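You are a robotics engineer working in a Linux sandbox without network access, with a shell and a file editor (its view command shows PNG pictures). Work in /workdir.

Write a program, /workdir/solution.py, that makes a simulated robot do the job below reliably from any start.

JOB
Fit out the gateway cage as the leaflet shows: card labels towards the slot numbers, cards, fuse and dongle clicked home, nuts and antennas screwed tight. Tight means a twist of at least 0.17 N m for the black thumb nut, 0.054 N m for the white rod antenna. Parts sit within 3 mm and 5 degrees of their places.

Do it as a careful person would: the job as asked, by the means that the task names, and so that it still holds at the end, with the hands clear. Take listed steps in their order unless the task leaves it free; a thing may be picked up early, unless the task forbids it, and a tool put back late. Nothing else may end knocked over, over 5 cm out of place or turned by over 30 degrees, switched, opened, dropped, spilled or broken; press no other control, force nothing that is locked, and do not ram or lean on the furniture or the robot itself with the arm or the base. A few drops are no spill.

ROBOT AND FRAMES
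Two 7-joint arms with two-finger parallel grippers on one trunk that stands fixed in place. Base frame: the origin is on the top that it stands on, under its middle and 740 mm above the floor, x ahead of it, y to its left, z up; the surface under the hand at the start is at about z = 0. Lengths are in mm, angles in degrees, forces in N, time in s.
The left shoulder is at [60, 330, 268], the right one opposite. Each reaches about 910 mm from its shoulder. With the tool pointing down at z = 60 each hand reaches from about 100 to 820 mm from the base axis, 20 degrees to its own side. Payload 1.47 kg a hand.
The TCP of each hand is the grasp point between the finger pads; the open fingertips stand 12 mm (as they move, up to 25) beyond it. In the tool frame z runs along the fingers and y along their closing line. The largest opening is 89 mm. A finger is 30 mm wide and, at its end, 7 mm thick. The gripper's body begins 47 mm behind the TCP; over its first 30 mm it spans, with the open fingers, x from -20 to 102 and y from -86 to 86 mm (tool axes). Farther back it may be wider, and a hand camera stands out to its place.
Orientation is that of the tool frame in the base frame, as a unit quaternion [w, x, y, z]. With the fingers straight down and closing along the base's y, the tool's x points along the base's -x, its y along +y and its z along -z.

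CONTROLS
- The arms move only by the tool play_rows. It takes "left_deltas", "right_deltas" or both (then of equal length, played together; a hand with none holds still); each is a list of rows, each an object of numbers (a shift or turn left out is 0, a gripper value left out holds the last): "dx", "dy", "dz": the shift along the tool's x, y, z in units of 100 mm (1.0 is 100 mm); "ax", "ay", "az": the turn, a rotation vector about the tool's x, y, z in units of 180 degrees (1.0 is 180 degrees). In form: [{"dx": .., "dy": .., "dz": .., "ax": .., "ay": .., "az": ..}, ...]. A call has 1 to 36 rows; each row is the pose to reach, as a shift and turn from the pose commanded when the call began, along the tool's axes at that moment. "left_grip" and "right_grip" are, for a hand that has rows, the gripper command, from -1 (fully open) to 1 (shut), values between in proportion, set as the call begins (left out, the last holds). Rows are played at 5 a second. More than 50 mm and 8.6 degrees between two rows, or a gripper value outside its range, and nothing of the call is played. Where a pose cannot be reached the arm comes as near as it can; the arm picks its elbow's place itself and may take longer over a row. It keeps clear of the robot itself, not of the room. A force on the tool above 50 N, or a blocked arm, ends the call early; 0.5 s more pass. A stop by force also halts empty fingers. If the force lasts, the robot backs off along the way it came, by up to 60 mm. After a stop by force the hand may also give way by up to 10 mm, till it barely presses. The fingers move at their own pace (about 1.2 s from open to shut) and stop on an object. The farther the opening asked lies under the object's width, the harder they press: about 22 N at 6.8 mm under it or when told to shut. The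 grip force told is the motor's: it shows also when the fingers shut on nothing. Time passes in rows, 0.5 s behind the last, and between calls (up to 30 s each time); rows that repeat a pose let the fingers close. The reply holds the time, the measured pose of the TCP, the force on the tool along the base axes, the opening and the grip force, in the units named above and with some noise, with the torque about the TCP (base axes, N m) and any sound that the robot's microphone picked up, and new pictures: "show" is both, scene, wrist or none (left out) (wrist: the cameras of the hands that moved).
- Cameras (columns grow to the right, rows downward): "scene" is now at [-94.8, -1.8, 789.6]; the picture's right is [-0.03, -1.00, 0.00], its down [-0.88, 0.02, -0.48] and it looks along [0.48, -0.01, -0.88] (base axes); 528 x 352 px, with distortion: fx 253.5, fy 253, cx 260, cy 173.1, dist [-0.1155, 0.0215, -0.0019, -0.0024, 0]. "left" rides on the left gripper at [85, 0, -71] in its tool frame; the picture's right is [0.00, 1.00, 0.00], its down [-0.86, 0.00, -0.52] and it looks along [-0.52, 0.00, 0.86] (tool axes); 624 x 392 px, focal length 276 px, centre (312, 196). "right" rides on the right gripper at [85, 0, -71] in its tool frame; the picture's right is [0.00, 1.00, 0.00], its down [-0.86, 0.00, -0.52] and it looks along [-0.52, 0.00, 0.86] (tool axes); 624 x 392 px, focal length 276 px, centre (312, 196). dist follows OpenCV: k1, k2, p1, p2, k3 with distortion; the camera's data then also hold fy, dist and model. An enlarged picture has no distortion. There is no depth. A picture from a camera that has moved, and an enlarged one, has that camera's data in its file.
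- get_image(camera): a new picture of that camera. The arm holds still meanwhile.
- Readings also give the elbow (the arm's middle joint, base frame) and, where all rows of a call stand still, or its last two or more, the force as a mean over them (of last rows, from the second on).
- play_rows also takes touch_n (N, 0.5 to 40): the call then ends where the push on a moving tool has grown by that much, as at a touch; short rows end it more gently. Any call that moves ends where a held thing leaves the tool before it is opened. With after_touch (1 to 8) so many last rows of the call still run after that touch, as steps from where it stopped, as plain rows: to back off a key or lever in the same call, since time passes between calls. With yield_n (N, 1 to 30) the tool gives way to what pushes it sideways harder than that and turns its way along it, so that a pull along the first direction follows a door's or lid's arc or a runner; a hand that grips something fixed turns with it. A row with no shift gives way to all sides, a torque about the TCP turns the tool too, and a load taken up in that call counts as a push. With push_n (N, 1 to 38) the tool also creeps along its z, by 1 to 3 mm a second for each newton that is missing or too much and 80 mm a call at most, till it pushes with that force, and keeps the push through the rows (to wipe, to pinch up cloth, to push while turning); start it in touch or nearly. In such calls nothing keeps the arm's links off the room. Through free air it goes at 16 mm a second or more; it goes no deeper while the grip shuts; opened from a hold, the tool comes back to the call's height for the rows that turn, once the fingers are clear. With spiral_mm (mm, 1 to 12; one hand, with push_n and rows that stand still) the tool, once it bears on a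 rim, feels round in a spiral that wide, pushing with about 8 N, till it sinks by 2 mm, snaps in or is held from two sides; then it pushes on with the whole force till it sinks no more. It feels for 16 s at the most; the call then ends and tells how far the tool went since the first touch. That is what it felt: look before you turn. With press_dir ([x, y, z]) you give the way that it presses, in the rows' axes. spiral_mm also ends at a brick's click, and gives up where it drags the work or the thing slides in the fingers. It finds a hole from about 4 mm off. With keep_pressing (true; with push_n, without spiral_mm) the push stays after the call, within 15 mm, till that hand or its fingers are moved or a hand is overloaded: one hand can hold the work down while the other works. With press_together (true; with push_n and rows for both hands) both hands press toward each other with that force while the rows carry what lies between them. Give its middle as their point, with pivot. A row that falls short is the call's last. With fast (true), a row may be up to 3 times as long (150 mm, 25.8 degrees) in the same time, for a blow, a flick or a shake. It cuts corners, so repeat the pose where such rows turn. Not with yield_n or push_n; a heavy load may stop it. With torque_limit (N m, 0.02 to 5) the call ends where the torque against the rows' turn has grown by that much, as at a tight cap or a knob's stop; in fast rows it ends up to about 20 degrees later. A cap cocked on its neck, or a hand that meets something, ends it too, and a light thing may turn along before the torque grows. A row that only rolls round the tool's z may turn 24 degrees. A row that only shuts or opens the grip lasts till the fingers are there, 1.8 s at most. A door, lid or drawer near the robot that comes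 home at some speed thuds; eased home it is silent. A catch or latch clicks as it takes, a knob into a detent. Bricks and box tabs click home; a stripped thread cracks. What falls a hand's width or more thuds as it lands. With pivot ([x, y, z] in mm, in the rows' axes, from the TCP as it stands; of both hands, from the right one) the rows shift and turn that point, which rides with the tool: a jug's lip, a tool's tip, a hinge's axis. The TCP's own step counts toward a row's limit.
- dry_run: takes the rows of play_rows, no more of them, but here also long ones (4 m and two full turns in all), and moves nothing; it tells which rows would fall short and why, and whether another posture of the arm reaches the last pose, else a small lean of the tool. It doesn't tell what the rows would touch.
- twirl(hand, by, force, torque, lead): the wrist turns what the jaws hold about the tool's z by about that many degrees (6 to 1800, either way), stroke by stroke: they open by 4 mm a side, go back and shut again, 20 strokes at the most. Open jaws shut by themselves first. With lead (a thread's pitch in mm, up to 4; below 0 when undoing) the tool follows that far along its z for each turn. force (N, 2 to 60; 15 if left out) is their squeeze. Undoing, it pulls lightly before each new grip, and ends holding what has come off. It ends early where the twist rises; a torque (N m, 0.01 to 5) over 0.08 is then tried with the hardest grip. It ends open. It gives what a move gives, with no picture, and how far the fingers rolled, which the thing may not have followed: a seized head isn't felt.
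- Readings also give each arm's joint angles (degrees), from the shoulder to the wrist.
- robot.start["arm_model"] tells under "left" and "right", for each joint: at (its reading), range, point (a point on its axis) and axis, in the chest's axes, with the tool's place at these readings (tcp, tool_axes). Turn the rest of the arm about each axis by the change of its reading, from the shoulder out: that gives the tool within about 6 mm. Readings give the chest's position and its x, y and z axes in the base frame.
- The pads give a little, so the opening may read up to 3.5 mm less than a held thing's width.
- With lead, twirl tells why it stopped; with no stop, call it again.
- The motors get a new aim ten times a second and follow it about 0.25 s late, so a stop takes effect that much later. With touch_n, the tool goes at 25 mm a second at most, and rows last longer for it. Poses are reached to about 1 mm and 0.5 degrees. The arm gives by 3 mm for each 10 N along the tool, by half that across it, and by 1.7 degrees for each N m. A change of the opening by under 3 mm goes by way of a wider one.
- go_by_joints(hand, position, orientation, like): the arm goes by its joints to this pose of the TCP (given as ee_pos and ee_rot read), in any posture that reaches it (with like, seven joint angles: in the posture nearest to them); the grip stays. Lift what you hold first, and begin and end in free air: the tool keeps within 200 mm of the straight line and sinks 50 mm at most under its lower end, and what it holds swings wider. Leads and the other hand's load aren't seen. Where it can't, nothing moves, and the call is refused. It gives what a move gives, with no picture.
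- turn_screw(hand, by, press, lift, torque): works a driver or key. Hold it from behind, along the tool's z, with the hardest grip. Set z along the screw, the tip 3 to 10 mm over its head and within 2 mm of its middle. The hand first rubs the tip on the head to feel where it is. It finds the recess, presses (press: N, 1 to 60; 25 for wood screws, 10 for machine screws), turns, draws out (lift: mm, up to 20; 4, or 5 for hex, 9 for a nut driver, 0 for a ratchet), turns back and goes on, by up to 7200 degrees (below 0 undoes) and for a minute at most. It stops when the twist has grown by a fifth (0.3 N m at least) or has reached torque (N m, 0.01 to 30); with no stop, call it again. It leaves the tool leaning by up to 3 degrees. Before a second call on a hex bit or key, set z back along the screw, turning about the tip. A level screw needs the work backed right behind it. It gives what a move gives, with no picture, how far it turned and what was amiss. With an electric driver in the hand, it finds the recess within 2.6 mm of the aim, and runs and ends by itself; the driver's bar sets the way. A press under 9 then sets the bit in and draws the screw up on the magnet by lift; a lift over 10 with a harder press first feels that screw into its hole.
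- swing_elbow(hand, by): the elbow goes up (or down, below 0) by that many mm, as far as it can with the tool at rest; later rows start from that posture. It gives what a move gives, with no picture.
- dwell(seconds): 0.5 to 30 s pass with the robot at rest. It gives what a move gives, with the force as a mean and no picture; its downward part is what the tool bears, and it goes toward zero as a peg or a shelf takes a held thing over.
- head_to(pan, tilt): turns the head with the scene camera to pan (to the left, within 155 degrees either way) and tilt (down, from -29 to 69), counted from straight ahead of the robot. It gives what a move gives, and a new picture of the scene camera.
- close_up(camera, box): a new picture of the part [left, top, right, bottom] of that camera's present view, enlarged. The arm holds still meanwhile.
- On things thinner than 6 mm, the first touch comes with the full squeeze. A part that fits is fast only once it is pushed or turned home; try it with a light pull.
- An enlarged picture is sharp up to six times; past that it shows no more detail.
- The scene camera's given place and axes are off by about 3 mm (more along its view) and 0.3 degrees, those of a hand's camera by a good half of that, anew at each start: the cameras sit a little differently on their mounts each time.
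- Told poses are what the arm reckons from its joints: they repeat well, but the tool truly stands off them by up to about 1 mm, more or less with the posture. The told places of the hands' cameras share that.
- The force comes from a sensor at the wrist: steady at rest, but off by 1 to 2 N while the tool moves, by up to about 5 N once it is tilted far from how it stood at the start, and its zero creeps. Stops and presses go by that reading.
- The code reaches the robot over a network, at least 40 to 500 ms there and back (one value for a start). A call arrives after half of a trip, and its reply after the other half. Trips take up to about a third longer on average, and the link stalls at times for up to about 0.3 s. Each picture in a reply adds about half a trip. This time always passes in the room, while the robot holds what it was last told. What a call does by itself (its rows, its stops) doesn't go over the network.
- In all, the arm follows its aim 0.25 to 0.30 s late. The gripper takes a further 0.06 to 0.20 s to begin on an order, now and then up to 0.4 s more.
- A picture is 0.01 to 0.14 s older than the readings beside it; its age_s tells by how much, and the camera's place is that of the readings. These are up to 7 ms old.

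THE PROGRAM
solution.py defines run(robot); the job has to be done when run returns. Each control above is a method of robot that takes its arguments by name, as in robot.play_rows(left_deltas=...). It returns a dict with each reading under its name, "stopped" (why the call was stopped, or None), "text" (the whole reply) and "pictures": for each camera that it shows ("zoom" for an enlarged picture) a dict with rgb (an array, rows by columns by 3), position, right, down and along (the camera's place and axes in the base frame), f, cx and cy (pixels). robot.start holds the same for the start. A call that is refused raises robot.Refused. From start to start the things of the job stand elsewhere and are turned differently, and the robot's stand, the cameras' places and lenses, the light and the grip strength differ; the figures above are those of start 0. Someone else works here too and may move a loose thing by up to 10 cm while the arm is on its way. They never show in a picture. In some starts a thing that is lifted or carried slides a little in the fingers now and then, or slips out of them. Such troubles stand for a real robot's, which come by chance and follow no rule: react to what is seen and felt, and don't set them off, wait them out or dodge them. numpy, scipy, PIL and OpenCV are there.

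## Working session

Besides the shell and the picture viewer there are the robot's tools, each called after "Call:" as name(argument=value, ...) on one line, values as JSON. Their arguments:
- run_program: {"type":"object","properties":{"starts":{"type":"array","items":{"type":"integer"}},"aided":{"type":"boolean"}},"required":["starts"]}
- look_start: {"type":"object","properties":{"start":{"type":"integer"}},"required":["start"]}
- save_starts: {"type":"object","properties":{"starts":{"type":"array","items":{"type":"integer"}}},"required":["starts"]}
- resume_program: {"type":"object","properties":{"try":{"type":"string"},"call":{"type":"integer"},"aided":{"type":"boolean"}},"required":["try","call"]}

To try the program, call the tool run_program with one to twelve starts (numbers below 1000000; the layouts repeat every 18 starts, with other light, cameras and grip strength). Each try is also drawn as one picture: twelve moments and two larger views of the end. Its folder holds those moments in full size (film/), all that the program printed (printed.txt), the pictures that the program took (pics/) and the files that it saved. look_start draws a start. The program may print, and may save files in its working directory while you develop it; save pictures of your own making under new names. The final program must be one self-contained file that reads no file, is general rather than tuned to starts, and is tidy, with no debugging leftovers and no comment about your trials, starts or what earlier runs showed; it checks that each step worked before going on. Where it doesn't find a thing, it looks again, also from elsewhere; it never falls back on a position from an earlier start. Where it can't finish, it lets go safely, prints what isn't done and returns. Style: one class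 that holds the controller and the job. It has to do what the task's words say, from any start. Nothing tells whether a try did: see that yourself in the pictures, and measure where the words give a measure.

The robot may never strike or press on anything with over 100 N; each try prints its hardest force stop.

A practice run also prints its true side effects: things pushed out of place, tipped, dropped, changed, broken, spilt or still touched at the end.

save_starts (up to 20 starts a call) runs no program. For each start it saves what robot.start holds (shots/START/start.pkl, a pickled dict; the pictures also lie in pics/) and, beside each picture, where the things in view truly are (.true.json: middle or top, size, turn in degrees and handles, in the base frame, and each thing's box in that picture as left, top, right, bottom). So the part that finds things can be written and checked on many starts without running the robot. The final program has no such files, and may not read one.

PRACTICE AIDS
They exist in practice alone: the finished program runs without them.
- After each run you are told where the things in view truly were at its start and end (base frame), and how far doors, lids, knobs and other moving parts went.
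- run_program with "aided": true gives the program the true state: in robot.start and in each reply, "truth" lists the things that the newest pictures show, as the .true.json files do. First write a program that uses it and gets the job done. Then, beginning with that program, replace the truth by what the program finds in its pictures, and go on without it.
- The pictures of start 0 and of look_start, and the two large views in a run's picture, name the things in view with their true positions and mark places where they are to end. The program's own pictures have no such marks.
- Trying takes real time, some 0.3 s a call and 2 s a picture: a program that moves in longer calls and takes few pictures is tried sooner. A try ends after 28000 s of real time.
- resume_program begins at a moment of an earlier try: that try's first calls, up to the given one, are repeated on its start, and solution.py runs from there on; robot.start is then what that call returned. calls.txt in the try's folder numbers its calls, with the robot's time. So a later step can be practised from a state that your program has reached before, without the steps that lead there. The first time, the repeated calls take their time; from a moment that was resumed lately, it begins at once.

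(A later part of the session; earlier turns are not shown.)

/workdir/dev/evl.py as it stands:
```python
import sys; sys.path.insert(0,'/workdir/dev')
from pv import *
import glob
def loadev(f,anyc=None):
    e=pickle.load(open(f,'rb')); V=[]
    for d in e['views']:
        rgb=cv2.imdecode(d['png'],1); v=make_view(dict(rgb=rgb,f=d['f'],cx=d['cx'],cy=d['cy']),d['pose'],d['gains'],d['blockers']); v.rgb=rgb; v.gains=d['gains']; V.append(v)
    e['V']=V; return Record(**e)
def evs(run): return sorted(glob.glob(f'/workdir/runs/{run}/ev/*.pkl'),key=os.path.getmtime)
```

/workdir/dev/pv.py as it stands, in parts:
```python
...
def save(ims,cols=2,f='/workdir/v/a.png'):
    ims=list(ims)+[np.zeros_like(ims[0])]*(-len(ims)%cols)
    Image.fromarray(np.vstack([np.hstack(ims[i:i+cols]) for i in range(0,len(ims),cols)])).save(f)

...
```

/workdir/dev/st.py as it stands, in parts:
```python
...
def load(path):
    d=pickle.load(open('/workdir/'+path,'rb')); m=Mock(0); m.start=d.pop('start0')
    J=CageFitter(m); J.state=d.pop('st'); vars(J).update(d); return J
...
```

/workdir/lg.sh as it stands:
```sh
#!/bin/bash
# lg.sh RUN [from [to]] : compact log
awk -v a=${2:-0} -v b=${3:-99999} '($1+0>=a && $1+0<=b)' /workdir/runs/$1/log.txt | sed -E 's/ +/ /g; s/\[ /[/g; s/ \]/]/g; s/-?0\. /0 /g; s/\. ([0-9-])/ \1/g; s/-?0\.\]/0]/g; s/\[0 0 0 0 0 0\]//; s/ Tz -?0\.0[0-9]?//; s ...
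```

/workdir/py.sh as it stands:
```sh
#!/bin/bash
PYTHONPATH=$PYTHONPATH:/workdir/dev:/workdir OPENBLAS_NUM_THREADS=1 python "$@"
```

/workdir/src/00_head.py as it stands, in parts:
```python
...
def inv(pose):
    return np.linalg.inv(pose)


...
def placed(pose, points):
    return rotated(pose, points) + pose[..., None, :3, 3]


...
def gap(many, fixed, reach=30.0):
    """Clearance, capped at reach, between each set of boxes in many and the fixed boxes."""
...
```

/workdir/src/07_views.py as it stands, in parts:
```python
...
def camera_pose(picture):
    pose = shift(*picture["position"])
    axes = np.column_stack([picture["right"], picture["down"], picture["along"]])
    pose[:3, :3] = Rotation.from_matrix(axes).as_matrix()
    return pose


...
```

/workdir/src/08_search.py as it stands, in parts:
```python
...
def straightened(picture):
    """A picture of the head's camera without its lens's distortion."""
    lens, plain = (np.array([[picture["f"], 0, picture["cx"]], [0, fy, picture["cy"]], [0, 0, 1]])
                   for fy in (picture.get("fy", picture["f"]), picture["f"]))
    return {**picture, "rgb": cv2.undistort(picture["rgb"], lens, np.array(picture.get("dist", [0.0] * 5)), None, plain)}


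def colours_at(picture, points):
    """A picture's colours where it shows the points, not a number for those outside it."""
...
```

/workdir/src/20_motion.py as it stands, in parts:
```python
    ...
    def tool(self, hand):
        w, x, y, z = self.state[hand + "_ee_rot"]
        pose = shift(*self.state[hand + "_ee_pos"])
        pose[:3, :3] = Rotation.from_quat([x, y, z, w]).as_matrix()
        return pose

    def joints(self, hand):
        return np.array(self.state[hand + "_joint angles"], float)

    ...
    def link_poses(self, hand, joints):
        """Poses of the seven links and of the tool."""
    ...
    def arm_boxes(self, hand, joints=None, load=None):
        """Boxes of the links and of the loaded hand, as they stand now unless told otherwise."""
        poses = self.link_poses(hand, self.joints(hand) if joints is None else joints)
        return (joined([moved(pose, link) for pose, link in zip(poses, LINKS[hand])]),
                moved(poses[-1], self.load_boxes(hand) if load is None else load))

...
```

```bash
cd /workdir; W=200 ./lg.sh 032_start45 528 566; cat src/00_head.py | sed -n 130,191p; ls runs/032_start45/ | head -40
```

```text
528 805 l [1.8 -0.3 59.1 0 0 0] {touch_n: 7} @ [336.2 -158.3 125.8] F [0 -0.7 -3.3] w 30.1 26.6 | row 13 (left hand): TOUCH 
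528 805 OFF [-0.2 0.1 16 0 0.1 0]
529 807 l  {push_n: 6} @ [336.3 -158.7 125.8] F [-2.8 4.5 7.9] w 30.1 26.8 Tz 0.12
529 807 OFF [0.1 0.2 16 0 0.3 0]
530 808 l  {push_n: 12} @ [336.4 -158.8 125.7] F [-3.3 5.9 11.3] w 30.1 27.4
530 808 OFF [0.2 0.3 15.9 -0.1 0.2 0]
531 810 l  {push_n: 17} @ [336.7 -159 124.9] F [-3.7 7.1 15.4] w 30.1 26.5
531 810 OFF [0.5 0.6 15.1 -0.1 0 -0.2]
532 811 l  {push_n: 22} @ [336.5 -158.7 112.3] F [-2.7 5.7 11.5] w 30.1 26.9
532 811 OFF [0.2 0.5 2.5 0.1 0 -0.2]
533 812 l  {push_n: 26} @ [336.2 -160 106.9] F [-5.6 8.2 19.6] w 30.1 26.5 | [heard: snap]
533 812 OFF [1.6 0.2 -2.9 0.1 0 -0.2]
534 814 l  {push_n: 1} @ [336.1 -159.6 107.] F [0.5 -2.9 -0.5] w 30.1 26.7
534 814 OFF [1.3 0.1 -2.9 0.1 -0.3 -0.1]
535 815 l  {g0.14} @ [335.9 -158.2 105.9] F [0 -0.4 0.2] w 38.1 0.1
536 817 l [0 0 -25 0 0 0]  @ [336.1 -159.2 131.5] F [0 -0.2 0.2] w 38.1 0.1
537 818 l [-0.5 0.2 -17.8 0 0 0]  @ [336.3 -159.4 149.3] F [0.3 0 -0.1] w 38.1 0.0
539 819 JUDGE yellow card of slot 3 1 merit 0.75 score 0.80 n 230 at [335.7 -157.5 54.7] up 1.00 fc 20 moved [0.4 -0.2 0.8 0 -0.6 0.1]
539 819 SAY the yellow card of slot 3 is fitted
539 819 DUMP cpu 97
539 819 PART orange card of slot 7
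540 822 . go_b l [23 16 1 109 -12 46 -60]  @ [592.3 119.2 168.5] F [0.1 -0.4 0] w 38.1 0.1
543 826 . go_b l [11 16 -1 112 27 46 -5.]  @ [597.4 173.8 159.4] F [0.6 -0.6 0.3] w 38.1 0.0
545 827 JUDGE orange card of slot 7 2 merit 0.82 score 0.84 n 793 at [625.8 118.1 8.2] up 0.16 fc 20 moved [0.1 0.2 0.1 0 -0.1 0]
545 827 PICK orange card of slot 7 80 right cost 71 w 2.4 16.4 [-3 -46 1.2] [1 0 0] [35.9 56 0 65.8 -7.2 51.4 -48.5]
546 831 . go_b l [8 -32 0 72 0 115 -5.]  @ [281.1 299.2 665.4] F [0.4 -0.7 -0.2] w 38.1 0.0
547 833 r  {g0.63} @ [262.9 -423.5 665.] F [0.1 -0.3 0.7] w 16.1 0.0
548 835 . go_b r [22 19 0 65 -4 83 -52.]  @ [629.4 -123.7 423.1] F [0.8 -0.6 0.3] w 16.1 0.1
549 836 . go_b r [30 36 1 60 -6 73 -51.]  @ [659.7 -1.4 280] F [0.6 -1.1 1.8] w 15.5 0.1 | stopped (right hand): the force on the tool passed its limit at 50 N (the readings are from after the stop) [
549 836 SAY a move was stopped: stopped (right hand): the force on the tool passed its limit at 50 N (the readings are from after the stop); the commanded pose is now the measured one
549 836 DUMP cpu 100
549 836 PART orange card of slot 7
550 839 . go_b r [-23 -32 0 72 -1 115 -50]  @ [262.3 -423.9 665.] F [0.1 -0.6 1.] w 16.1 0.1 | [stops so far: 1, the hardest at 50 N]
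551 841 . go_b l [7 25 1 96 26 61 27.]  @ [623.5 174.1 161.3] F [1.1 -0.3 0.5] w 38.1 0.1 | [stops so far: 1, the hardest at 50 N]
554 844 . go_b l [15 18 3 89 4 71 15.]  @ [601.1 135.4 257.7] F [0.4 -0.4 0.2] w 38.1 0.1 | [stops so far: 1, the hardest at 50 N]
555 846 . go_b l [28 30 0 86 -13 68 2.]  @ [606.8 91.6 168.4] F [-0.5 -0.2 0.6] w 38.1 0.0 | [stops so far: 1, the hardest at 50 N]
557 847 JUDGE orange card of slot 7 2 merit 0.85 score 0.86 n 813 at [626 118 8.2] up 0.16 fc 20 moved [0 0 0.1 -0.1 0 0]
557 847 PICK orange card of slot 7 80 right cost 71 w 2.4 16.4 [-3 -46 1.2] [1 0 0] [35.9 56 0 65.8 -7.2 51.3 -48.6]
558 849 . go_b l [7 -32 0 72 0 115 2.]  @ [280.9 299.9 665.1] F [0.2 -0.5 -0.1] w 38.1 0.1 | [stops so far: 1, the hardest at 50 N]
559 850 r  {g0.63} @ [262.5 -423.9 664.9] F [0 -0.4 0.6] w 16.1 0.1 | [stops so far: 1, the hardest at 50 N]
560 852 . go_b r [21 19 1 65 -5 83 -49.]  @ [630.1 -124.8 422.4] F [0.4 -0.3 0.4] w 16.1 0.1 | [stops so far: 1, the hardest at 50 N]
561 854 . go_b r [36 47 1 61 -7 65 -50]  @ [640.3 70.8 160] F [0.6 -0.7 0.5] w 16.1 0.0 | [stops so far: 1, the hardest at 50 N]
562 859 r [1.8 -13.8 85.4 0 0.3 0] {touch_n: 8} @ [640.1 73.5 73.4] F [0.4 -0.3 0.4] w 16.1 0.1 | [stops so far: 1, the hardest at 50 N]
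564 860 JUDGE orange card of slot 7 3 merit 0.72 score 0.76 n 1220 at [625.6 118.1 7.6] up 0.15 fc 20 moved [0.7 0 -0.5 0.1 0.4 0.1]
564 860 JUDGE orange card of slot 7 1 merit 0.84 score 0.96 n 409 at [625.1 118.6 8.3] up 0.15 fc 20 moved [-0.8 0.4 -0.3 0.1 0 -0.4]
565 862 r [-0.7 -0.6 7.8 0.5 -0.5 0.1] {touch_n: 8} @ [640.7 72.6 65.5] F [0.6 -0.1 0.4] w 16.1 0.1 | [stops so far: 1, the hardest at 50 N]
566 864 r [0 0 26.7 0.3 -0.1 0.1] {touch_n: 5} @ [644.5 72.2 39.9] F [0.7 -0.1 0.1] w 16.1 0.0 | [stops so far: 1, the hardest at 50 N]


def free_share(eye, points, solid):
    """The share of the way from the eye to each of the points that lies before the first box."""
    axes = np.swapaxes(solid[..., :3], 1, 2)
    start = dot(axes, (eye - solid[..., 3])[:, None]).T.astype(np.float32)
    half = solid[..., 4].T.astype(np.float32)
    rays = (points - eye).astype(np.float32)
    enter, leave = 0.0, 1.0
    for axis in (X, Y, Z):
        pace = 1 / (rays @ axes[:, axis].T.astype(np.float32) + np.float32(1e-12))
        middle, spread = -start[axis] * pace, half[axis] * abs(pace)
        enter, leave = np.maximum(enter, middle - spread), np.minimum(leave, middle + spread)
    return np.where(enter < leave, enter, 1).min(-1, initial=1)


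def hidden(eye, points, solid):
    return free_share(eye, points, solid) < 1


# ---------------------------------------------------------------- the robot's own shape

JOINT_AXES = (Z, Y, Z, Y, Z, Y, Z)
JOINT_OFFSETS = np.array([[0, 0, 0], [0, 0, 0], [0, 0, 293], [52.5, 0, 0],
                          [-77.5, 0, 342.5], [0, 0, 0], [-76, 0, 97]])
FLANGE_TO_TCP = shift(z=149.8) @ turn(Z, 180)
RIGHT_LINKS = (boxes((-50, 50, -52, 118, -60, 50)),
               boxes((-48, 48, -46, 118, 0, 155), (-48, 48, -46, 46, 155, 225)),
               boxes((-48, 100, -48, 70, -75, 48)),
               boxes((-100, 45, -102, 48, -45, 60), (-120, -20, -102, 48, 60, 155), (-122, -33, -45, 45, 155, 230)),
               boxes((-42, 42, -86, 46, -120, 42)),
               boxes((-116, 40, -45, 55, -45, 45), (-116, -36, -40, 40, 45, 97)))
LINKS = {"right": RIGHT_LINKS,
         "left": [moved(shift(y=-2 * link[:, Y, 3]), link[:, None])[:, 0] for link in RIGHT_LINKS]}
COLUMN = boxes((-50, 50, -50, 50, -268, -60), (-62, 62, -62, 62, -268, -255), (-125, -50, -35, 35, -268, -200))
MAST = boxes((-130, 30, -40, 40, 0, 900), (-52, 52, -52, 52, 0, 90), (-40, 76, -28, 28, 80, 115))
PARKED = {"left": np.array([8.0, -32, 0, 72, 0, 115, 0]), "right": np.array([-25.0, -32, 0, 72, 0, 115, 0])}
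HAND_CAMERA = shift(85, 0, -71) @ turn(Y, -31.15) @ turn(Z, 90)
WIDE_OPEN, EMPTY = 89.0, 0.8
CLUTTER = boxes((-100, 900, -1200, 1200, 0, 105))
CRUISE = 125.0


def fingertip(opening):
    """How far the fingertips stand beyond the TCP; the fingers swing on 55 mm links."""
    return np.sqrt(55.0 ** 2 - (opening / 2 - 9) ** 2) - 30.5


def finger_boxes(opening):
    y, tip = opening / 2, fingertip(opening)
    one = boxes((-15.5, 15.5, y, y + 7, tip - 42, tip), (-9, 9, y + 7, y + 14, tip - 42, tip - 9),
                (-16, 16, y + 2, y + 20, tip - 66, tip - 39), (-10, 10, y + 18, y + 34, -80, tip - 45),
                (-10, 10, y + 30, min(53 + 0.43 * opening, 87), -80, tip - 52 - 0.1 * opening))
    return joined([one, moved(turn(Z, 180), one)])


def hand_boxes(opening):
    return joined([finger_boxes(opening),
                   boxes((-27, 27, -53, 53, -80, -47), (-38, 38, -52, 52, -150, -80),
                         (-62, -35, -22, 22, -122, -79), (70, 112, -15, 15, -101, -63),
                         (35, 90, -8, 8, -130, -85))])

calls.txt
dbg
ev
film
film.png
log.txt
pics
printed.txt
solution.py
state0154.pkl
state0200.pkl
state0240.pkl
state0288.pkl
state0331.pkl
state0394.pkl
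state0454.pkl
state0539.pkl
state0549.pkl
state0614.pkl
state0677.pkl
state0740.pkl
state0758.pkl
state0801.pkl
state0878.pkl
state0953.pkl
state0996.pkl
state1038.pkl
state1109.pkl
state1182.pkl
```

```bash
cd /workdir; cat dev/debug.py; cat dev/st.py; cat mk.py
```

```text
# ======== development only
import os, pickle, time, traceback
cv2.setNumThreads(1)
np.set_printoptions(precision=1, suppress=True, linewidth=200)
DEG = np.array([1, 1, 1, 57.3, 57.3, 57.3])
def _overlay(v, shape, pose, others):
    im = (255 * (v.rgb / 255.) ** .8).astype(np.uint8)
    i, P, m = outline(shape, pose, v.eye, joined([others, v.blockers]))
    for u in project(v, placed(pose, P))[0]:
        if abs(u).max() < 3000: cv2.circle(im, (int(u[0] * 16), int(u[1] * 16)), 12, (255, 0, 255), -1, cv2.LINE_AA, 4)
    return im
class Debug(CageFitter):
    n = 0
    def log(s, *a):
        with open('log.txt', 'a') as f: print(s.n, '%.0f' % s.state['time'], *a, file=f)
    def say(s, t):
        s.log('SAY', t)
        if str(t).startswith(('not done', 'the cage is fitted')): print(str(t)[:60])
    def call(s, control, **k):
        s.n += 1
        try: r = super().call(control, **k)
        except s.robot.Refused as e: s.log('REFUSED', control, np.round(k.get('like', 0)), str(e)[:40]); raise
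        h = k.get('hand') or ('left' if 'left_deltas' in k else 'right' if 'right_deltas' in k else None)
        extra = [l for l in r['text'].split('\n') if l and not l.startswith(('time', 'left_', 'right_', 'chest', 'head', 'left joints allow', 'right joints allow')) and l != r['stopped']]
        if h:
            a = {x: y for x, y in k.items() if x not in ('hand', 'position', 'orientation', 'like', 'press_dir') and 'deltas' not in x}
            d = np.array(list(k[h + '_deltas'][-1].values())) * [100, 100, 100, 180, 180, 180] if control == 'play_rows' else s.joints(h).round()
            s.log(' .', control[:4], h[0], d, a, '@', s.tool(h)[:3, 3], 'F', s.force(h), 'w', s.state[h + '_gripper_width'], s.state[h + '_finger_force'], 'Tz', s.state[h + '_torque'][2], '|', (r['stopped'] or '').split('; the comm')[0].replace('the force on the tool changed by as much as was asked', 'TOUCH').replace('stopped in ', ''), extra or '')
        if TORQUE and control == 'twirl' and 'torque asked' in str(r['stopped']) and s.now.name in ('nut 2', 'antenna of slot 7'):
            def T(d, **k):
                q = CageFitter.call(s, 'play_rows', show='wrist', **{h + '_deltas': [{'az': d / 180}] * 3}, **k); s.n += 1
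                near = [t for t in q['truth'] if s.now.kind in t['name'] and norm(np.array(t['centre'][:2]) - s.tool(h)[:2, 3]) < 10]
                return '%.0f:%s:%.2f%s' % (np.degrees(np.arctan2(s.tool(h)[1, 0], s.tool(h)[0, 0])), near[0]['yaw'] if near else '?', q[h + '_torque'][2], q.get('heard', ''))
            curve = [T(0), T(0, **{h + '_grip': 1})] + [T(2) for i in range(12)]
            s.log('CURVE', s.now.name, *curve)
        elif any('ound' in l for l in extra): s.log(' .', control, extra)
        return r
    def view_of(s, shot):
        v = super().view_of(shot); v.rgb = shot.picture['rgb']; v.gains = s.arms[shot.hand].gains; return v
    def event(s, tag, thing, views, **k):
        V = [dict(png=cv2.imencode('.png', v.rgb)[1], f=v.f, cx=v.centre[0] + .5, cy=v.centre[1] + .5, pose=v.pose, gains=v.gains, blockers=v.blockers) for v in views]
        os.makedirs('ev', exist_ok=True)
        pickle.dump(dict(kind=thing.kind, views=V, others=s.surroundings(thing, part='opaque'), **k), open('ev/%04d_%s%d.pkl' % (s.n, tag, len(V)), 'wb'))
    def draw(s, tag, views, thing, pose):
        os.makedirs('dbg', exist_ok=True)
        if views: cv2.imwrite('dbg/%04d_%s_%s.jpg' % (s.n, tag, thing.kind[:3]), np.hstack([_overlay(v, thing.shape, pose, s.surroundings(thing, part='opaque')) for v in views[-3:]])[..., ::-1])
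    def judge(s, thing, views, slack, scales):
        f = thing.facing; r = super().judge(thing, views, slack, scales)
        if thing.kind != 'cage' or r.score < .55: s.event('J', thing, views, prior=thing.pose, pose=r.pose, slack=slack, scales=scales)
        s.log('JUDGE', thing.name, len(views), 'merit %.2f score %.2f n %d' % (r.merit, r.score, r.total), 'at', placed(r.pose, thing.shape.centre[None])[0], 'up %.2f' % r.pose[2, 2], 'fc %.0f' % thing.facing, 'moved', untwist(inv(thing.pose) @ r.pose) * DEG)
        s.draw('j%d' % len(views), views, thing, r.pose); return r
    def check_hold(s, hand):
        held = s.held[hand]; m = held.mount
        try: super().check_hold(hand)
        finally:
          if hasattr(held, 'view') and s.held[hand]:
            s.event('H', held.thing, [held.view], prior=s.tool(hand) @ m, pose=s.tool(hand) @ held.mount, tool=s.tool(hand), width=held.width)
            r = fit(held.thing.shape, s.tool(hand) @ held.mount, evidence(held.thing.shape, [held.view]), s.surroundings(part='opaque'), (.001,) * 6, (.2,), 1500)
            s.log('HOLD', held.thing.name, 'score %.2f n %d fc %.0f' % (r.score, r.total, held.thing.facing), untwist(shift(z=-16) @ held.mount @ inv(m) @ shift(z=16)) * DEG); s.draw('hold', [held.view], held.thing, r.pose)
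    def calibrate(s, hand):
        super().calibrate(hand); s.log('CAL', hand, (untwist(s.arms[hand].camera_error) * DEG * 10), s.cage.pose[:3, 3])
    def dump(s):
        d = {k: v for k, v in vars(s).items() if k not in ('robot', 'state') and not callable(v)}
        d['start0'] = s.robot.start; d['st'] = {k: v for k, v in s.state.items() if k != 'pictures'}
        pickle.dump(d, open('state%04d.pkl' % s.n, 'wb')); s.log('DUMP cpu %.0f' % time.process_time())
    def fit_part(s, thing):
        s.now = thing; s.dump(); s.log('PART', thing.name); return super().fit_part(thing)
    def press(s, hand, force, **k):
        r = super().press(hand, force, **k); s.off(hand); return r
    def lower(s, hand, height, **k):
        r = super().lower(hand, height, **k); s.off(hand); return r
    def off(s, h):
        t = s.held[h].thing; t.pose = s.tool(h) @ s.held[h].mount
        s.log('  OFF', untwist(inv(s.nearest_seat(t)) @ t.pose) * DEG)
    def pick_options(s, thing):
        o = super().pick_options(thing)
        s.log('PICK', thing.name, len(o), *([o[0].hand, 'cost %.0f' % o[0].cost, 'w', o[0].grasp.width, o[0].grasp.opening, (o[0].grasp.pose @ shift(z=fingertip(o[0].grasp.width)))[:3, 3], o[0].grasp.pose[:3, 2], o[0].joints[1]] if o else []))
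        return o
RESUME = None
TORQUE = False
EXP = None
def run(robot):
    if RESUME:
        d = pickle.load(open(RESUME, 'rb')); now = dict(robot.start); robot.start.update(d.pop('start0'))
        job = Debug(robot); job.state = {**d.pop('st'), **now}; vars(job).update(d)
        job.take_stock = lambda: None
        fresh = Debug(robot)
        for t, u in zip(job.things, fresh.things): vars(t).update({**vars(u), **{k: v for k, v in vars(t).items() if k not in ('seat', 'entry') and (k != 'shape' or t.kind == 'cage')}})
    else: job = Debug(robot)
    try: exec(EXP, {**globals(), 'job': job, 's': job}) if EXP else job.work()
    except BaseException: job.log(traceback.format_exc()); print(traceback.format_exc()[-300:])
    job.dump()
import sys,pickle,time
sys.path.insert(0,'/workdir'); sys.path.insert(0,'/workdir/dev')
from mock2 import *
def load(path):
    d=pickle.load(open('/workdir/'+path,'rb')); m=Mock(0); m.start=d.pop('start0')
    J=CageFitter(m); J.state=d.pop('st'); vars(J).update(d); return J
def show(J):
    for t in J.things: print(t.name, None if t.pose is None else (middle_of(t).round(), round(t.pose[2,2],2), round(np.degrees(np.arctan2(t.pose[1,1],t.pose[0,1]))-90)), 'F' if t.fitted else '')
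import glob,sys
s=''.join(open(f).read() for f in sorted(glob.glob('/workdir/src/*.py')))
if 'final' not in sys.argv:
    s=s.replace('import functools','import os; os.environ["OPENBLAS_NUM_THREADS"]="1"\nimport functools',1)+open('/workdir/dev/debug.py').read()
    if len(sys.argv)>1 and sys.argv[1]!='-': s=s.replace('RESUME = None','RESUME = %r'%('/workdir/'+sys.argv[1]))
    if len(sys.argv)>2: s=s.replace('EXP = None','EXP = %r'%open(sys.argv[2]).read())
open('/workdir/solution.py','w').write(s); compile(s,'solution.py','exec'); print(len(s.split('\n')),'lines')
```

```bash
cd /workdir; cat > /tmp/a.py <<'E'
from st import *
np.set_printoptions(precision=0,suppress=True,linewidth=200)
J=load('runs/032_start45/state0549.pkl')
print(J.table)
print(J.room[:6,:,3:])
print(J.joints('right'),J.joints('left'))
links,hand=J.arm_boxes('right')
for i in range(len(J.room)): print(i,gap(links[None],J.room[i:i+1],100),gap(hand[None],J.room[i:i+1],100))
print(J.tool('right').round(2)*[100,100,100,1])
print(J.state['text'][:900])
a=np.array([22,19,0,65,-4,83,-52.]);b=np.array([36,47,1,61,-7,65,-50.])
for q in np.linspace(a,b,9):
    l,h=J.arm_boxes('right',q); print(q,J.link_poses('right',q)[-1][:3,3],[ (round(gap(l[None],J.room[i:i+1],100)[0]),round(gap(h[None],J.room[i:i+1],100)[0])) for i in (1,4,5)])
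E
./py.sh /tmp/a.py; grep -n -A22 "def leaflet_pose" src/08_search.py
```

```text
[[ -48. -852.]
 [ 740.  532.]]
[[[  150.  1050.]
  [    0.  1500.]
  [  -25.    25.]]

 [[  970.   230.]
  [    0.  1500.]
  [  750.   750.]]

 [[  150.  1050.]
  [ 1014.   486.]
  [  750.   750.]]

 [[  676.   524.]
  [-1194.   306.]
  [  750.   750.]]

 [[  622.   162.]
  [ -217.   218.]
  [  124.    10.]]

 [[  655.   132.]
  [ -218.   218.]
  [  136.    26.]]]
[ 30.  36.   1.  60.  -6.  73. -51.] [  8. -32.   0.  72.   0. 115.  -4.]
0 [100.] [100.]
1 [56.] [26.]
2 [100.] [100.]
3 [100.] [100.]
4 [100.] [29.]
5 [100.] [32.]
6 [100.] [100.]
7 [100.] [100.]
8 [100.] [100.]
9 [100.] [100.]
10 [100.] [100.]
11 [100.] [100.]
12 [-3.] [100.]
13 [100.] [100.]
14 [100.] [100.]
[[ 12.  97.  20. 660.]
 [ 99. -13.   1.  -1.]
 [  3.  20. -98. 280.]
 [  0.   0.   0.   1.]]
time: 836.1
left_ee_pos: [280.4, 298.3, 665.0]
left_ee_rot: [0.007, 0.97, -0.107, 0.218]
left_wrist_force: [0.2, -0.4, 0.1]
left_torque: [0.07, 0.05, 0.01]
left_gripper_width: 38.1
left_finger_force: 0.1
left_joint angles: [7.7, -32.2, 0.2, 72.2, 0.2, 114.8, -4.5]
left_elbow: [-51.1, 345.1, 544.1]
right_ee_pos: [659.7, -1.4, 280.0]
right_ee_rot: [0.063, 0.747, 0.657, 0.077]
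right_wrist_force: [0.6, -1.1, 1.8]
right_torque: [0.16, 0.13, 0.03]
right_gripper_width: 15.5
right_finger_force: 0.1
right_joint angles: [30.1, 36.5, 0.6, 60.3, -6.1, 73.2, -50.8]
right_elbow: [247.0, -220.9, 472.0]
chest position: [0.0, 0.1, 268.0]
chest axes: [[1.0, 0.0001, 0.0001], [-0.0001, 1.0, 0.0001], [-0.0001, -0.0001, 1.0]]
head pan, tilt: [-39.9, 58.0]
stops so far: 1, the hardest at 50 N
stopped (right hand): the force on the tool passed its limit at 50 N (the readings are from after the stop); the comman
[ 22.  19.   0.  65.  -4.  83. -52.] [ 629. -118.  418.] [(95, 59), (100, 100), (100, 100)]
[ 24.  22.   0.  64.  -4.  81. -52.] [639. -93. 390.] [(83, 49), (100, 100), (100, 100)]
[ 26.  26.   0.  64.  -5.  78. -52.] [646. -68. 360.] [(73, 41), (100, 90), (100, 93)]
[ 27.  30.   0.  64.  -5.  76. -51.] [651. -44. 329.] [(66, 35), (100, 63), (100, 66)]
[ 29.  33.   0.  63.  -6.  74. -51.] [654. -19. 297.] [(61, 32), (100, 43), (100, 46)]
[ 31.  36.   1.  62.  -6.  72. -51.] [654.   5. 265.] [(59, 32), (100, 26), (100, 29)]
[ 32.  40.   1.  62.  -6.  70. -50.] [652.  29. 231.] [(60, 34), (100, 13), (100, 13)]
[ 34.  44.   1.  62.  -7.  67. -50.] [647.  52. 197.] [(63, 39), (100, 24), (100, 24)]
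[ 36.  47.   1.  61.  -7.  65. -50.] [639.  74. 163.] [(69, 46), (100, 37), (100, 38)]
220:def leaflet_pose(pictures, low, high):
221-    """Where the leaflet leans at the back of the table, by the bright rim of its lower half."""
222-    rim = np.array([(0, y, -1, 0) for y in np.linspace(-200, 200, 21)]
223-                   + [(x, 210 * side, 0, side) for x in np.linspace(10, 150, 10) for side in SIDES])
224-    pairs = np.pad([rim[:, :2] + away * rim[:, 2:] for away in (-6, 8)], ((0, 0), (0, 0), (0, 1)))
225-    x, y, yaw = np.meshgrid(high[X] - np.arange(150, 280, 5), np.arange(low[Y] + 200, high[Y] - 200, 6), np.arange(-8, 9, 2))
226-    poses = (shift(x, y) @ turn(Z, yaw) @ turn(Y, -LEAFLET_SLOPE)).reshape(-1, 1, 4, 4)
227-    contrast = 0
228-    for picture in pictures:
229-        red = colours_at(picture, placed(poses, pairs))[..., 0]
230-        contrast = contrast + np.nansum(np.clip(red[:, 0] - red[:, 1], -20, 60), 1)
231-    return poses[contrast.argmax(), 0]
```

View /workdir/runs/032_start45/film.png

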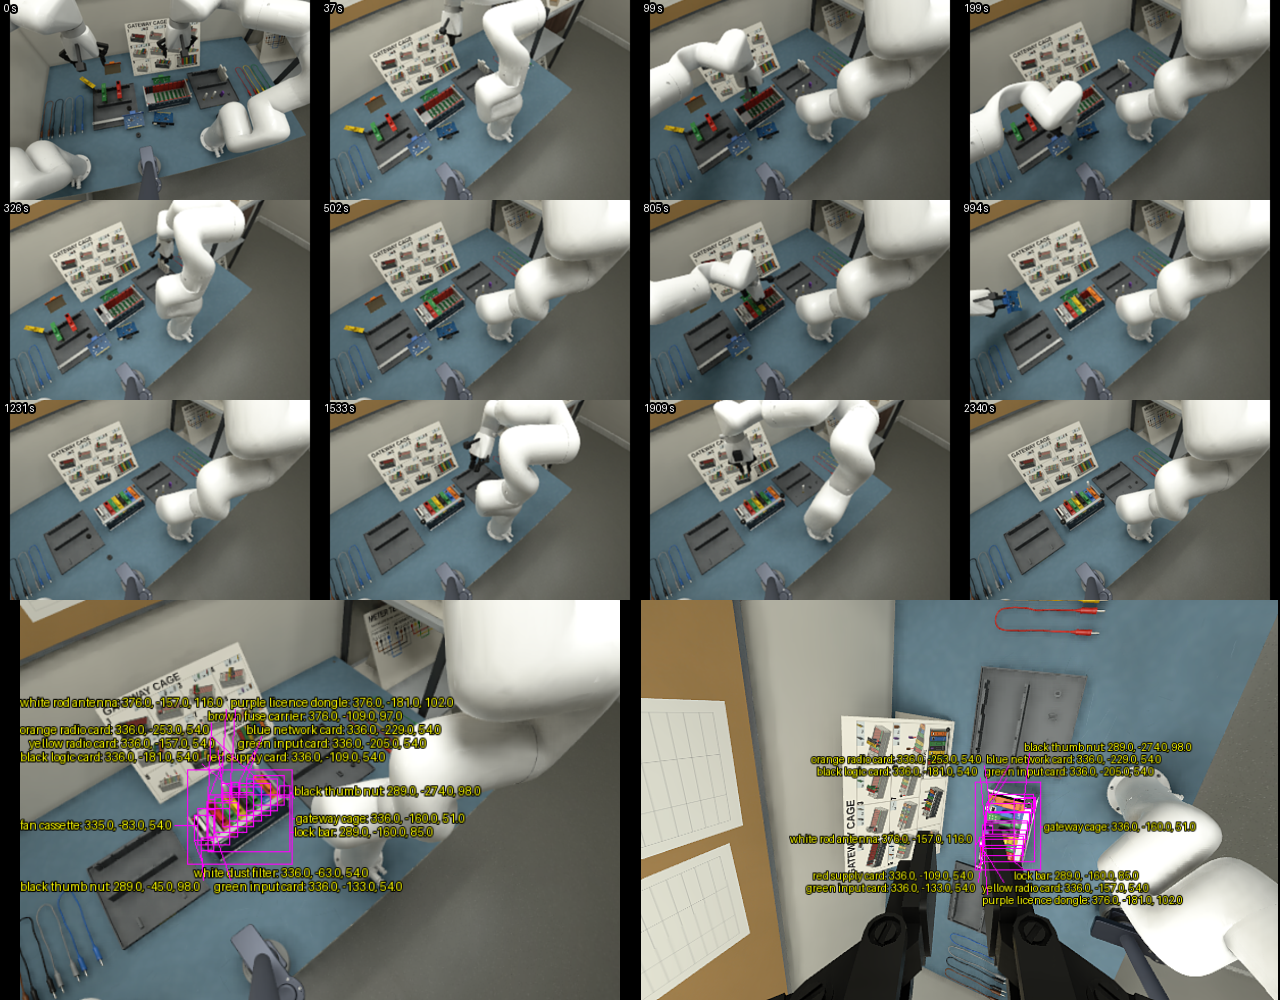

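```bash
cd /workdir; cat > /tmp/a.py <<'E'
from st import *
import glob
np.set_printoptions(precision=0,suppress=True,linewidth=200)
for r in sorted(glob.glob('runs/02[0-9]*')+glob.glob('runs/032*')):
    f=sorted(glob.glob(r+'/state*.pkl'))
    if not f: continue
    try: d=pickle.load(open(f[0],'rb'))
    except Exception as e: print(r,e); continue
    t=d['table']; b=d['room'][4]
    print(r[5:],int(r.split('start')[1])%18,t.ravel(),'leaf rel',(b[0,3]-t[1,0]).round(),(b[1,3]-t[:,1].mean()).round(),'yaw',np.degrees(np.arctan2(b[1,0],b[0,0])).round())
E
./py.sh /tmp/a.py; sed -n 185,220p src/08_search.py; ls runs/032_start45/pics | head -12
```

```text
020_start0 0 [ -48. -756.  740.  628.] leaf rel -108.0 0.0 yaw 0.0
020_start1 1 [ -48. -856.  748.  540.] leaf rel -98.0 36.0 yaw 0.0
020_start2 2 [ -52. -856.  740.  536.] leaf rel -103.0 -1.0 yaw -2.0
020_start3 3 [ -56. -840.  740.  536.] leaf rel -118.0 34.0 yaw 0.0
020_start5 5 [ -44. -864.  752.  540.] leaf rel -108.0 -1.0 yaw -2.0
020_start6 6 [-104. -900.  688.  488.] leaf rel -98.0 -38.0 yaw 0.0
020_start7 7 [ -52. -656.  744.  740.] leaf rel -108.0 -15.0 yaw 2.0
020_start8 8 [ -56. -748.  744.  644.] leaf rel -103.0 -58.0 yaw -4.0
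020_start9 9 [ -52. -852.  740.  540.] leaf rel -118.0 -61.0 yaw -2.0
021_start0 0 [ -48. -756.  740.  628.] leaf rel -103.0 0.0 yaw 0.0
021_start1 1 [ -48. -856.  748.  540.] leaf rel -98.0 36.0 yaw 0.0
021_start10 10 [ -52. -756.  736.  624.] leaf rel -113.0 -61.0 yaw 2.0
021_start11 11 [-104. -696.  688.  688.] leaf rel -98.0 0.0 yaw 0.0
021_start12 12 [ -48. -752.  748.  640.] leaf rel -108.0 2.0 yaw 0.0
021_start13 13 [ -52. -452.  740.  932.] leaf rel -98.0 -6.0 yaw 0.0
021_start14 14 [ -52. -760.  748.  640.] leaf rel -123.0 28.0 yaw 0.0
021_start15 15 [ -52. -548.  740.  836.] leaf rel -103.0 9.0 yaw 2.0
021_start8 8 [ -56. -748.  744.  644.] leaf rel -103.0 -58.0 yaw -4.0
021_start9 9 [ -52. -852.  740.  540.] leaf rel -118.0 -61.0 yaw -2.0
022_start0 0 [ -48. -756.  740.  628.] leaf rel -103.0 0.0 yaw 0.0
022_start9 9 [ -52. -852.  740.  540.] leaf rel -118.0 -61.0 yaw -2.0
023_start0 0 [ -48. -756.  740.  628.] leaf rel -103.0 0.0 yaw 0.0
024_start0 0 [ -48. -756.  740.  628.] leaf rel -103.0 0.0 yaw 0.0
025_start0 0 [ -48. -756.  740.  628.] leaf rel -103.0 0.0 yaw 0.0
026_start0 0 [ -48. -756.  740.  628.] leaf rel -103.0 0.0 yaw 0.0
027_start0 0 [ -48. -756.  740.  628.] leaf rel -103.0 0.0 yaw 0.0
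028_start0 0 [ -48. -756.  740.  628.] leaf rel -103.0 0.0 yaw 0.0
029_start18 0 [ -52. -768.  748.  632.] leaf rel -113.0 4.0 yaw 0.0
029_start22 4 [ -56. -852.  736.  532.] leaf rel -103.0 -9.0 yaw 2.0
029_start23 5 [ -48. -852.  740.  532.] leaf rel -108.0 0.0 yaw 0.0
029_start25 7 [ -56. -652.  740.  736.] leaf rel -103.0 -20.0 yaw 0.0
029_start27 9 [ -48. -856.  740.  528.] leaf rel -113.0 -57.0 yaw -2.0
029_start29 11 [ -96. -708.  704.  692.] leaf rel -103.0 -2.0 yaw 0.0
029_start34 16 [ -52. -848.  740.  536.] leaf rel -103.0 -42.0 yaw 0.0
029_start35 17 [ -52. -860.  756.  544.] leaf rel -103.0 -16.0 yaw 0.0
032_start37 1 [ -48. -852.  740.  532.] leaf rel -98.0 33.0 yaw 2.0
032_start38 2 [ -52. -856.  748.  540.] leaf rel -113.0 -3.0 yaw -2.0
032_start39 3 [ -56. -844.  732.  536.] leaf rel -108.0 32.0 yaw 0.0
032_start42 6 [-100. -908.  692.  480.] leaf rel -98.0 -35.0 yaw -2.0
032_start44 8 [ -48. -752.  736.  632.] leaf rel -98.0 -51.0 yaw -2.0
032_start45 9 [ -48. -852.  740.  532.] leaf rel -118.0 -57.0 yaw -2.0
032_start47 11 [-104. -700.  696.  692.] leaf rel -98.0 -4.0 yaw 0.0
032_start49 13 [ -48. -460.  748.  948.] leaf rel -98.0 -12.0 yaw 0.0
032_start50 14 [ -52. -760.  744.  636.] leaf rel -123.0 30.0 yaw 0.0
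032_start51 15 [ -56. -548.  744.  848.] leaf rel -103.0 6.0 yaw 0.0
        bits = view.colours[tuple(np.round(uv[index, ::-1]).astype(int).T)]
        np.add.at(hits, faces.colour[index], bits >> faces.colour[index] & 1)
        np.add.at(tries, faces.colour[index], bits >> UNHIDDEN)
    share, main = (hits / np.sqrt(tries + 1)).sum() / max(np.sqrt(tries).sum(), 1), faces.colour[0]
    return share if main in (WHITE, METAL, GREY) else min(share, 4 * (hits[main] + 2) / (tries[main] + 2))


def straightened(picture):
    """A picture of the head's camera without its lens's distortion."""
    lens, plain = (np.array([[picture["f"], 0, picture["cx"]], [0, fy, picture["cy"]], [0, 0, 1]])
                   for fy in (picture.get("fy", picture["f"]), picture["f"]))
    return {**picture, "rgb": cv2.undistort(picture["rgb"], lens, np.array(picture.get("dist", [0.0] * 5)), None, plain)}


def colours_at(picture, points):
    """A picture's colours where it shows the points, not a number for those outside it."""
    local = placed(inv(camera_pose(picture)), points.reshape(-1, 3))
    uv = [picture["cx"], picture["cy"]] + picture["f"] * local[:, :2] / np.maximum(local[:, Z:], 1)
    colours = pixels_at(cv2.blur(picture["rgb"], (3, 3)), uv) + 3.0
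    colours[((uv < 0) | (uv > picture["rgb"].shape[1::-1])).any(1)] = np.nan
    return colours.reshape(points.shape)


def table_corners(pictures):
    """The near right and the far left corner of the blue mat."""
    grid = np.stack(np.meshgrid(np.arange(-200, 1000, 4.0), np.arange(-1100, 1100, 4.0), [0.0]), -1)[:, :, 0]
    colours = np.array([colours_at(picture, grid) for picture in pictures])
    blueness = colours[..., 2] / colours[..., 0]
    usual = np.nanpercentile(blueness[:, norm(grid - [300, 0, 0]) < 350], 80)
    mat = cv2.morphologyEx((blueness > 0.87 * usual).any(0).astype(np.uint8), cv2.MORPH_OPEN, np.ones((7, 7)))
    _, patches, sizes, _ = cv2.connectedComponentsWithStats(cv2.dilate(mat, np.ones((25, 25))))
    points = grid[(patches == 1 + sizes[1:, cv2.CC_STAT_AREA].argmax()) & (mat > 0)]
    return np.percentile(points[:, :2], [0.1, 99.9], axis=0)


def leaflet_pose(pictures, low, high):
000_left.json
000_left.png
000_right.json
000_right.png
000_scene.json
000_scene.png
001_scene.json
001_scene.png
002_scene.json
002_scene.png
003_scene.json
003_scene.png
```

```bash
cd /workdir; cat dev/around.py; cat > /tmp/a.py <<'E'
from st import *
import glob,json
from PIL import Image
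r='runs/032_start45'
J=load(r+'/state0549.pkl')
ims=[]
def corners(b):
    s=np.array(list(itertools.product((-1,1),repeat=3))); return (s*b[:,4])@b[:,:3].T+b[:,3]
for f in sorted(glob.glob(r+'/pics/*.json'))[:60]:
    j=json.load(open(f)); 
    if not ims: print(j.keys())
    im=np.array(Image.open(f[:-4]+'png').convert('RGB')); j['rgb']=im
    if 'zoom' in f: continue
    if 'scene' in f: j=straightened(j); im=j['rgb']
    b=J.room[4].copy(); b[:,4]-=8
    P=corners(b)
    l=placed(inv(camera_pose(j)),P)
    if l[:,2].min()<20: continue
    uv=[j['cx'],j['cy']]+j['f']*l[:,:2]/l[:,2:]
    top=uv[[7]]
    if not((top>0)&(top<im.shape[1::-1])).all(): continue
    im=im.copy()
    for a,c in ((1,3),(3,7),(7,5),(5,1)): cv2.line(im,tuple(uv[a].astype(int)),tuple(uv[c].astype(int)),(255,0,255),1)
    ims.append(cv2.resize(im,(624,400))); print(f)
ims=ims[:6]
while len(ims)%2: ims.append(ims[0]*0)
Image.fromarray(np.vstack([np.hstack(ims[i:i+2]) for i in range(0,len(ims),2)])).save('v/b.png')
E
./py.sh /tmp/a.py
```

```text
"""around.py RUN x y z [lo hi]: crops of all pictures of a run that show a point"""
from evl import *
run=sys.argv[1]; P=np.array([float(x) for x in sys.argv[2:5]]); lo,hi=(int(x) for x in sys.argv[5:7]); R=float(sys.argv[7]) if len(sys.argv)>7 else 110
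ims=[]
for f in sorted(glob.glob(f'/workdir/runs/{run}/pics/*.json'),key=lambda f:int(os.path.basename(f).split('_')[0])):
    n=int(os.path.basename(f).split('_')[0])
    if 'true' in f or not lo<=n<=hi: continue
    p=json.load(open(f)); l=placed(inv(camera_pose(p)),P[None])[0]
    if l[2]<30: continue
    uv=np.array([p['cx'],p['cy']])+p['f']*l[:2]/l[2]; im=np.array(Image.open(f[:-4]+'png').convert('RGB'))
    if (uv>10).all() and (uv<np.array(im.shape[1::-1])-10).all():
        s=150/(R*p['f']/l[2]); c=cv2.warpAffine(im,np.array([[s,0,150-s*uv[0]],[0,s,150-s*uv[1]]]),(300,300),flags=cv2.INTER_CUBIC)
        c=(255*(c/255.)**.75).astype(np.uint8); cv2.putText(c,str(n),(3,14),0,.5,(255,255,0)); ims.append(c)
save(ims[:20],5,'/workdir/v/b.png')
dict_keys(['position', 'right', 'down', 'along', 'f', 'cx', 'cy', 'age_s'])
dict_keys(['position', 'right', 'down', 'along', 'f', 'cx', 'cy', 'age_s'])
dict_keys(['position', 'right', 'down', 'along', 'f', 'cx', 'cy', 'fy', 'dist', 'model', 'age_s'])
runs/032_start45/pics/000_scene.json
runs/032_start45/pics/001_scene.json
runs/032_start45/pics/002_scene.json
runs/032_start45/pics/003_scene.json
```

View /workdir/v/b.png

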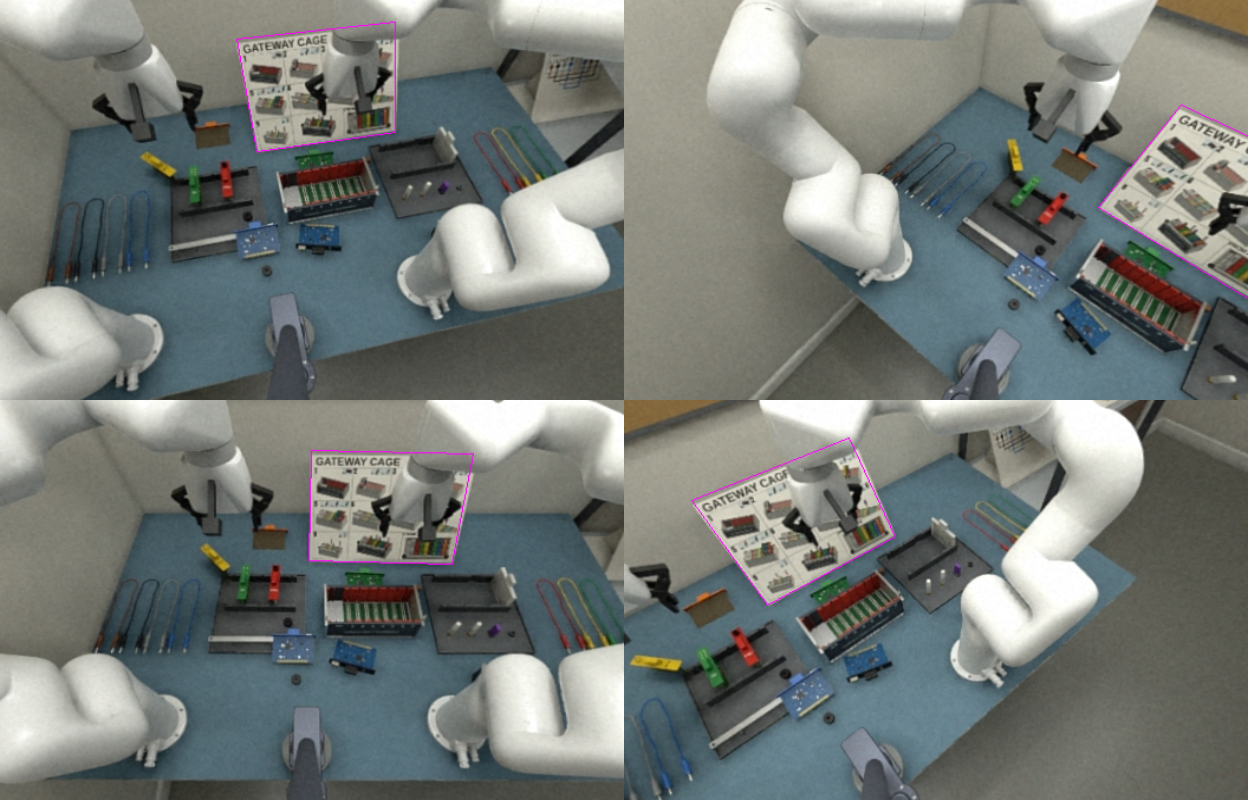

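```bash
cd /workdir; awk '$2>830 && $2<856' runs/032_start45/calls.txt; cat > /tmp/a.py <<'E'
from st import *
J=load('runs/032_start45/state0549.pkl')
print(J.state['text'][800:])
E
./py.sh /tmp/a.py; grep -l "passed its limit" runs/0[23]*/log.txt; grep -h "passed its limit" runs/0[23]*/log.txt | grep -v SAY | cut -c1-200; ./py.sh dev/around.py 032_start45 700 -5 240 4 2000 160
```

```text
543 831.2 s go_by_joints
544 832.7 s play_rows
545 834.7 s go_by_joints
546 836.1 s go_by_joints
547 838.6 s go_by_joints
548 840.7 s go_by_joints
549 841.8 s dwell
550 842.0 s close_up
551 843.5 s go_by_joints
552 845.5 s go_by_joints
553 846.6 s dwell
554 846.7 s close_up
555 849.3 s go_by_joints
556 850.4 s play_rows
557 852.2 s go_by_joints
558 854.5 s go_by_joints
): the force on the tool passed its limit at 50 N (the readings are from after the stop); the commanded pose is now the measured one
runs/021_start9/log.txt
runs/032_start45/log.txt
1325 2234  . play l [0. 0. 0. 0. 0. 0.] {'push_n': 36} @ [ 334.3 -161.7  110.8] F [-0.1  0.7  0.2] w 30.0 28.1 Tz -0.02 | row 3 (left hand): the force on the tool passed its limit at 50 N (the reading
549 836  . go_b r [ 30.  36.   1.  60.  -6.  73. -51.] {} @ [659.7  -1.4 280. ] F [ 0.6 -1.1  1.8] w 15.5 0.1 Tz 0.03 | stopped (right hand): the force on the tool passed its limit at 50 N (the readin
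```

View /workdir/v/b.png

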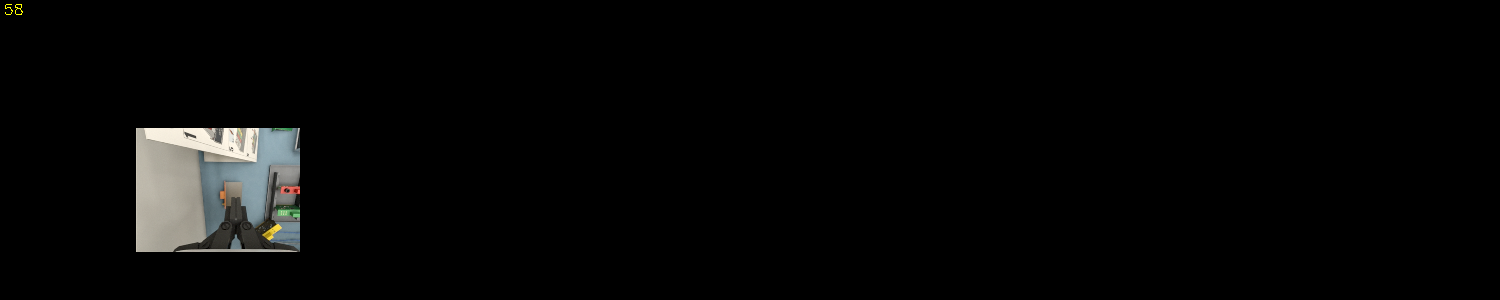

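```bash
cd /workdir; ls runs/032_start45/film; cat > /tmp/a.py <<'E'
from st import *
import glob,json
from PIL import Image
r='runs/032_start45'
ims=[]
fs=sorted(glob.glob(r+'/pics/*_scene.json'))+sorted(glob.glob(r+'/pics/*_left.json')+glob.glob(r+'/pics/*_right.json'))
grid=np.stack(np.meshgrid([750.],np.arange(500,-900,-2.),np.arange(700,0,-2.)),-1)[:,0].transpose(1,0,2)
for f in fs:
    j=json.load(open(f)); j['rgb']=np.array(Image.open(f[:-4]+'png').convert('RGB'))
    if 'scene' in f: j=straightened(j)
    c=colours_at(j,grid)
    if np.isfinite(c[:210,:,0]).mean()>.03:
        c=np.nan_to_num(c).clip(0,255).astype(np.uint8).copy()
        for z in range(100,700,100): cv2.line(c,(0,(700-z)//2),(30,(700-z)//2),(255,255,0)); cv2.putText(c,str(z),(32,(700-z)//2),0,.4,(255,255,0))
        cv2.circle(c,(250,180),3,(255,0,0)); ims.append(c); print(f)
ims=ims[:6]
while len(ims)%2: ims.append(ims[0]*0)
Image.fromarray(np.vstack([np.hstack(ims[i:i+2]) for i in range(0,len(ims),2)])).save('v/b.png')
E
./py.sh /tmp/a.py
```

```text
00_0s.png
01_37s.png
02_99s.png
03_199s.png
04_326s.png
05_502s.png
06_805s.png
07_994s.png
08_1231s.png
09_1533s.png
10_1909s.png
11_2340s.png
runs/032_start45/pics/000_scene.json
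runs/032_start45/pics/001_scene.json
runs/032_start45/pics/002_scene.json
runs/032_start45/pics/003_scene.json
```

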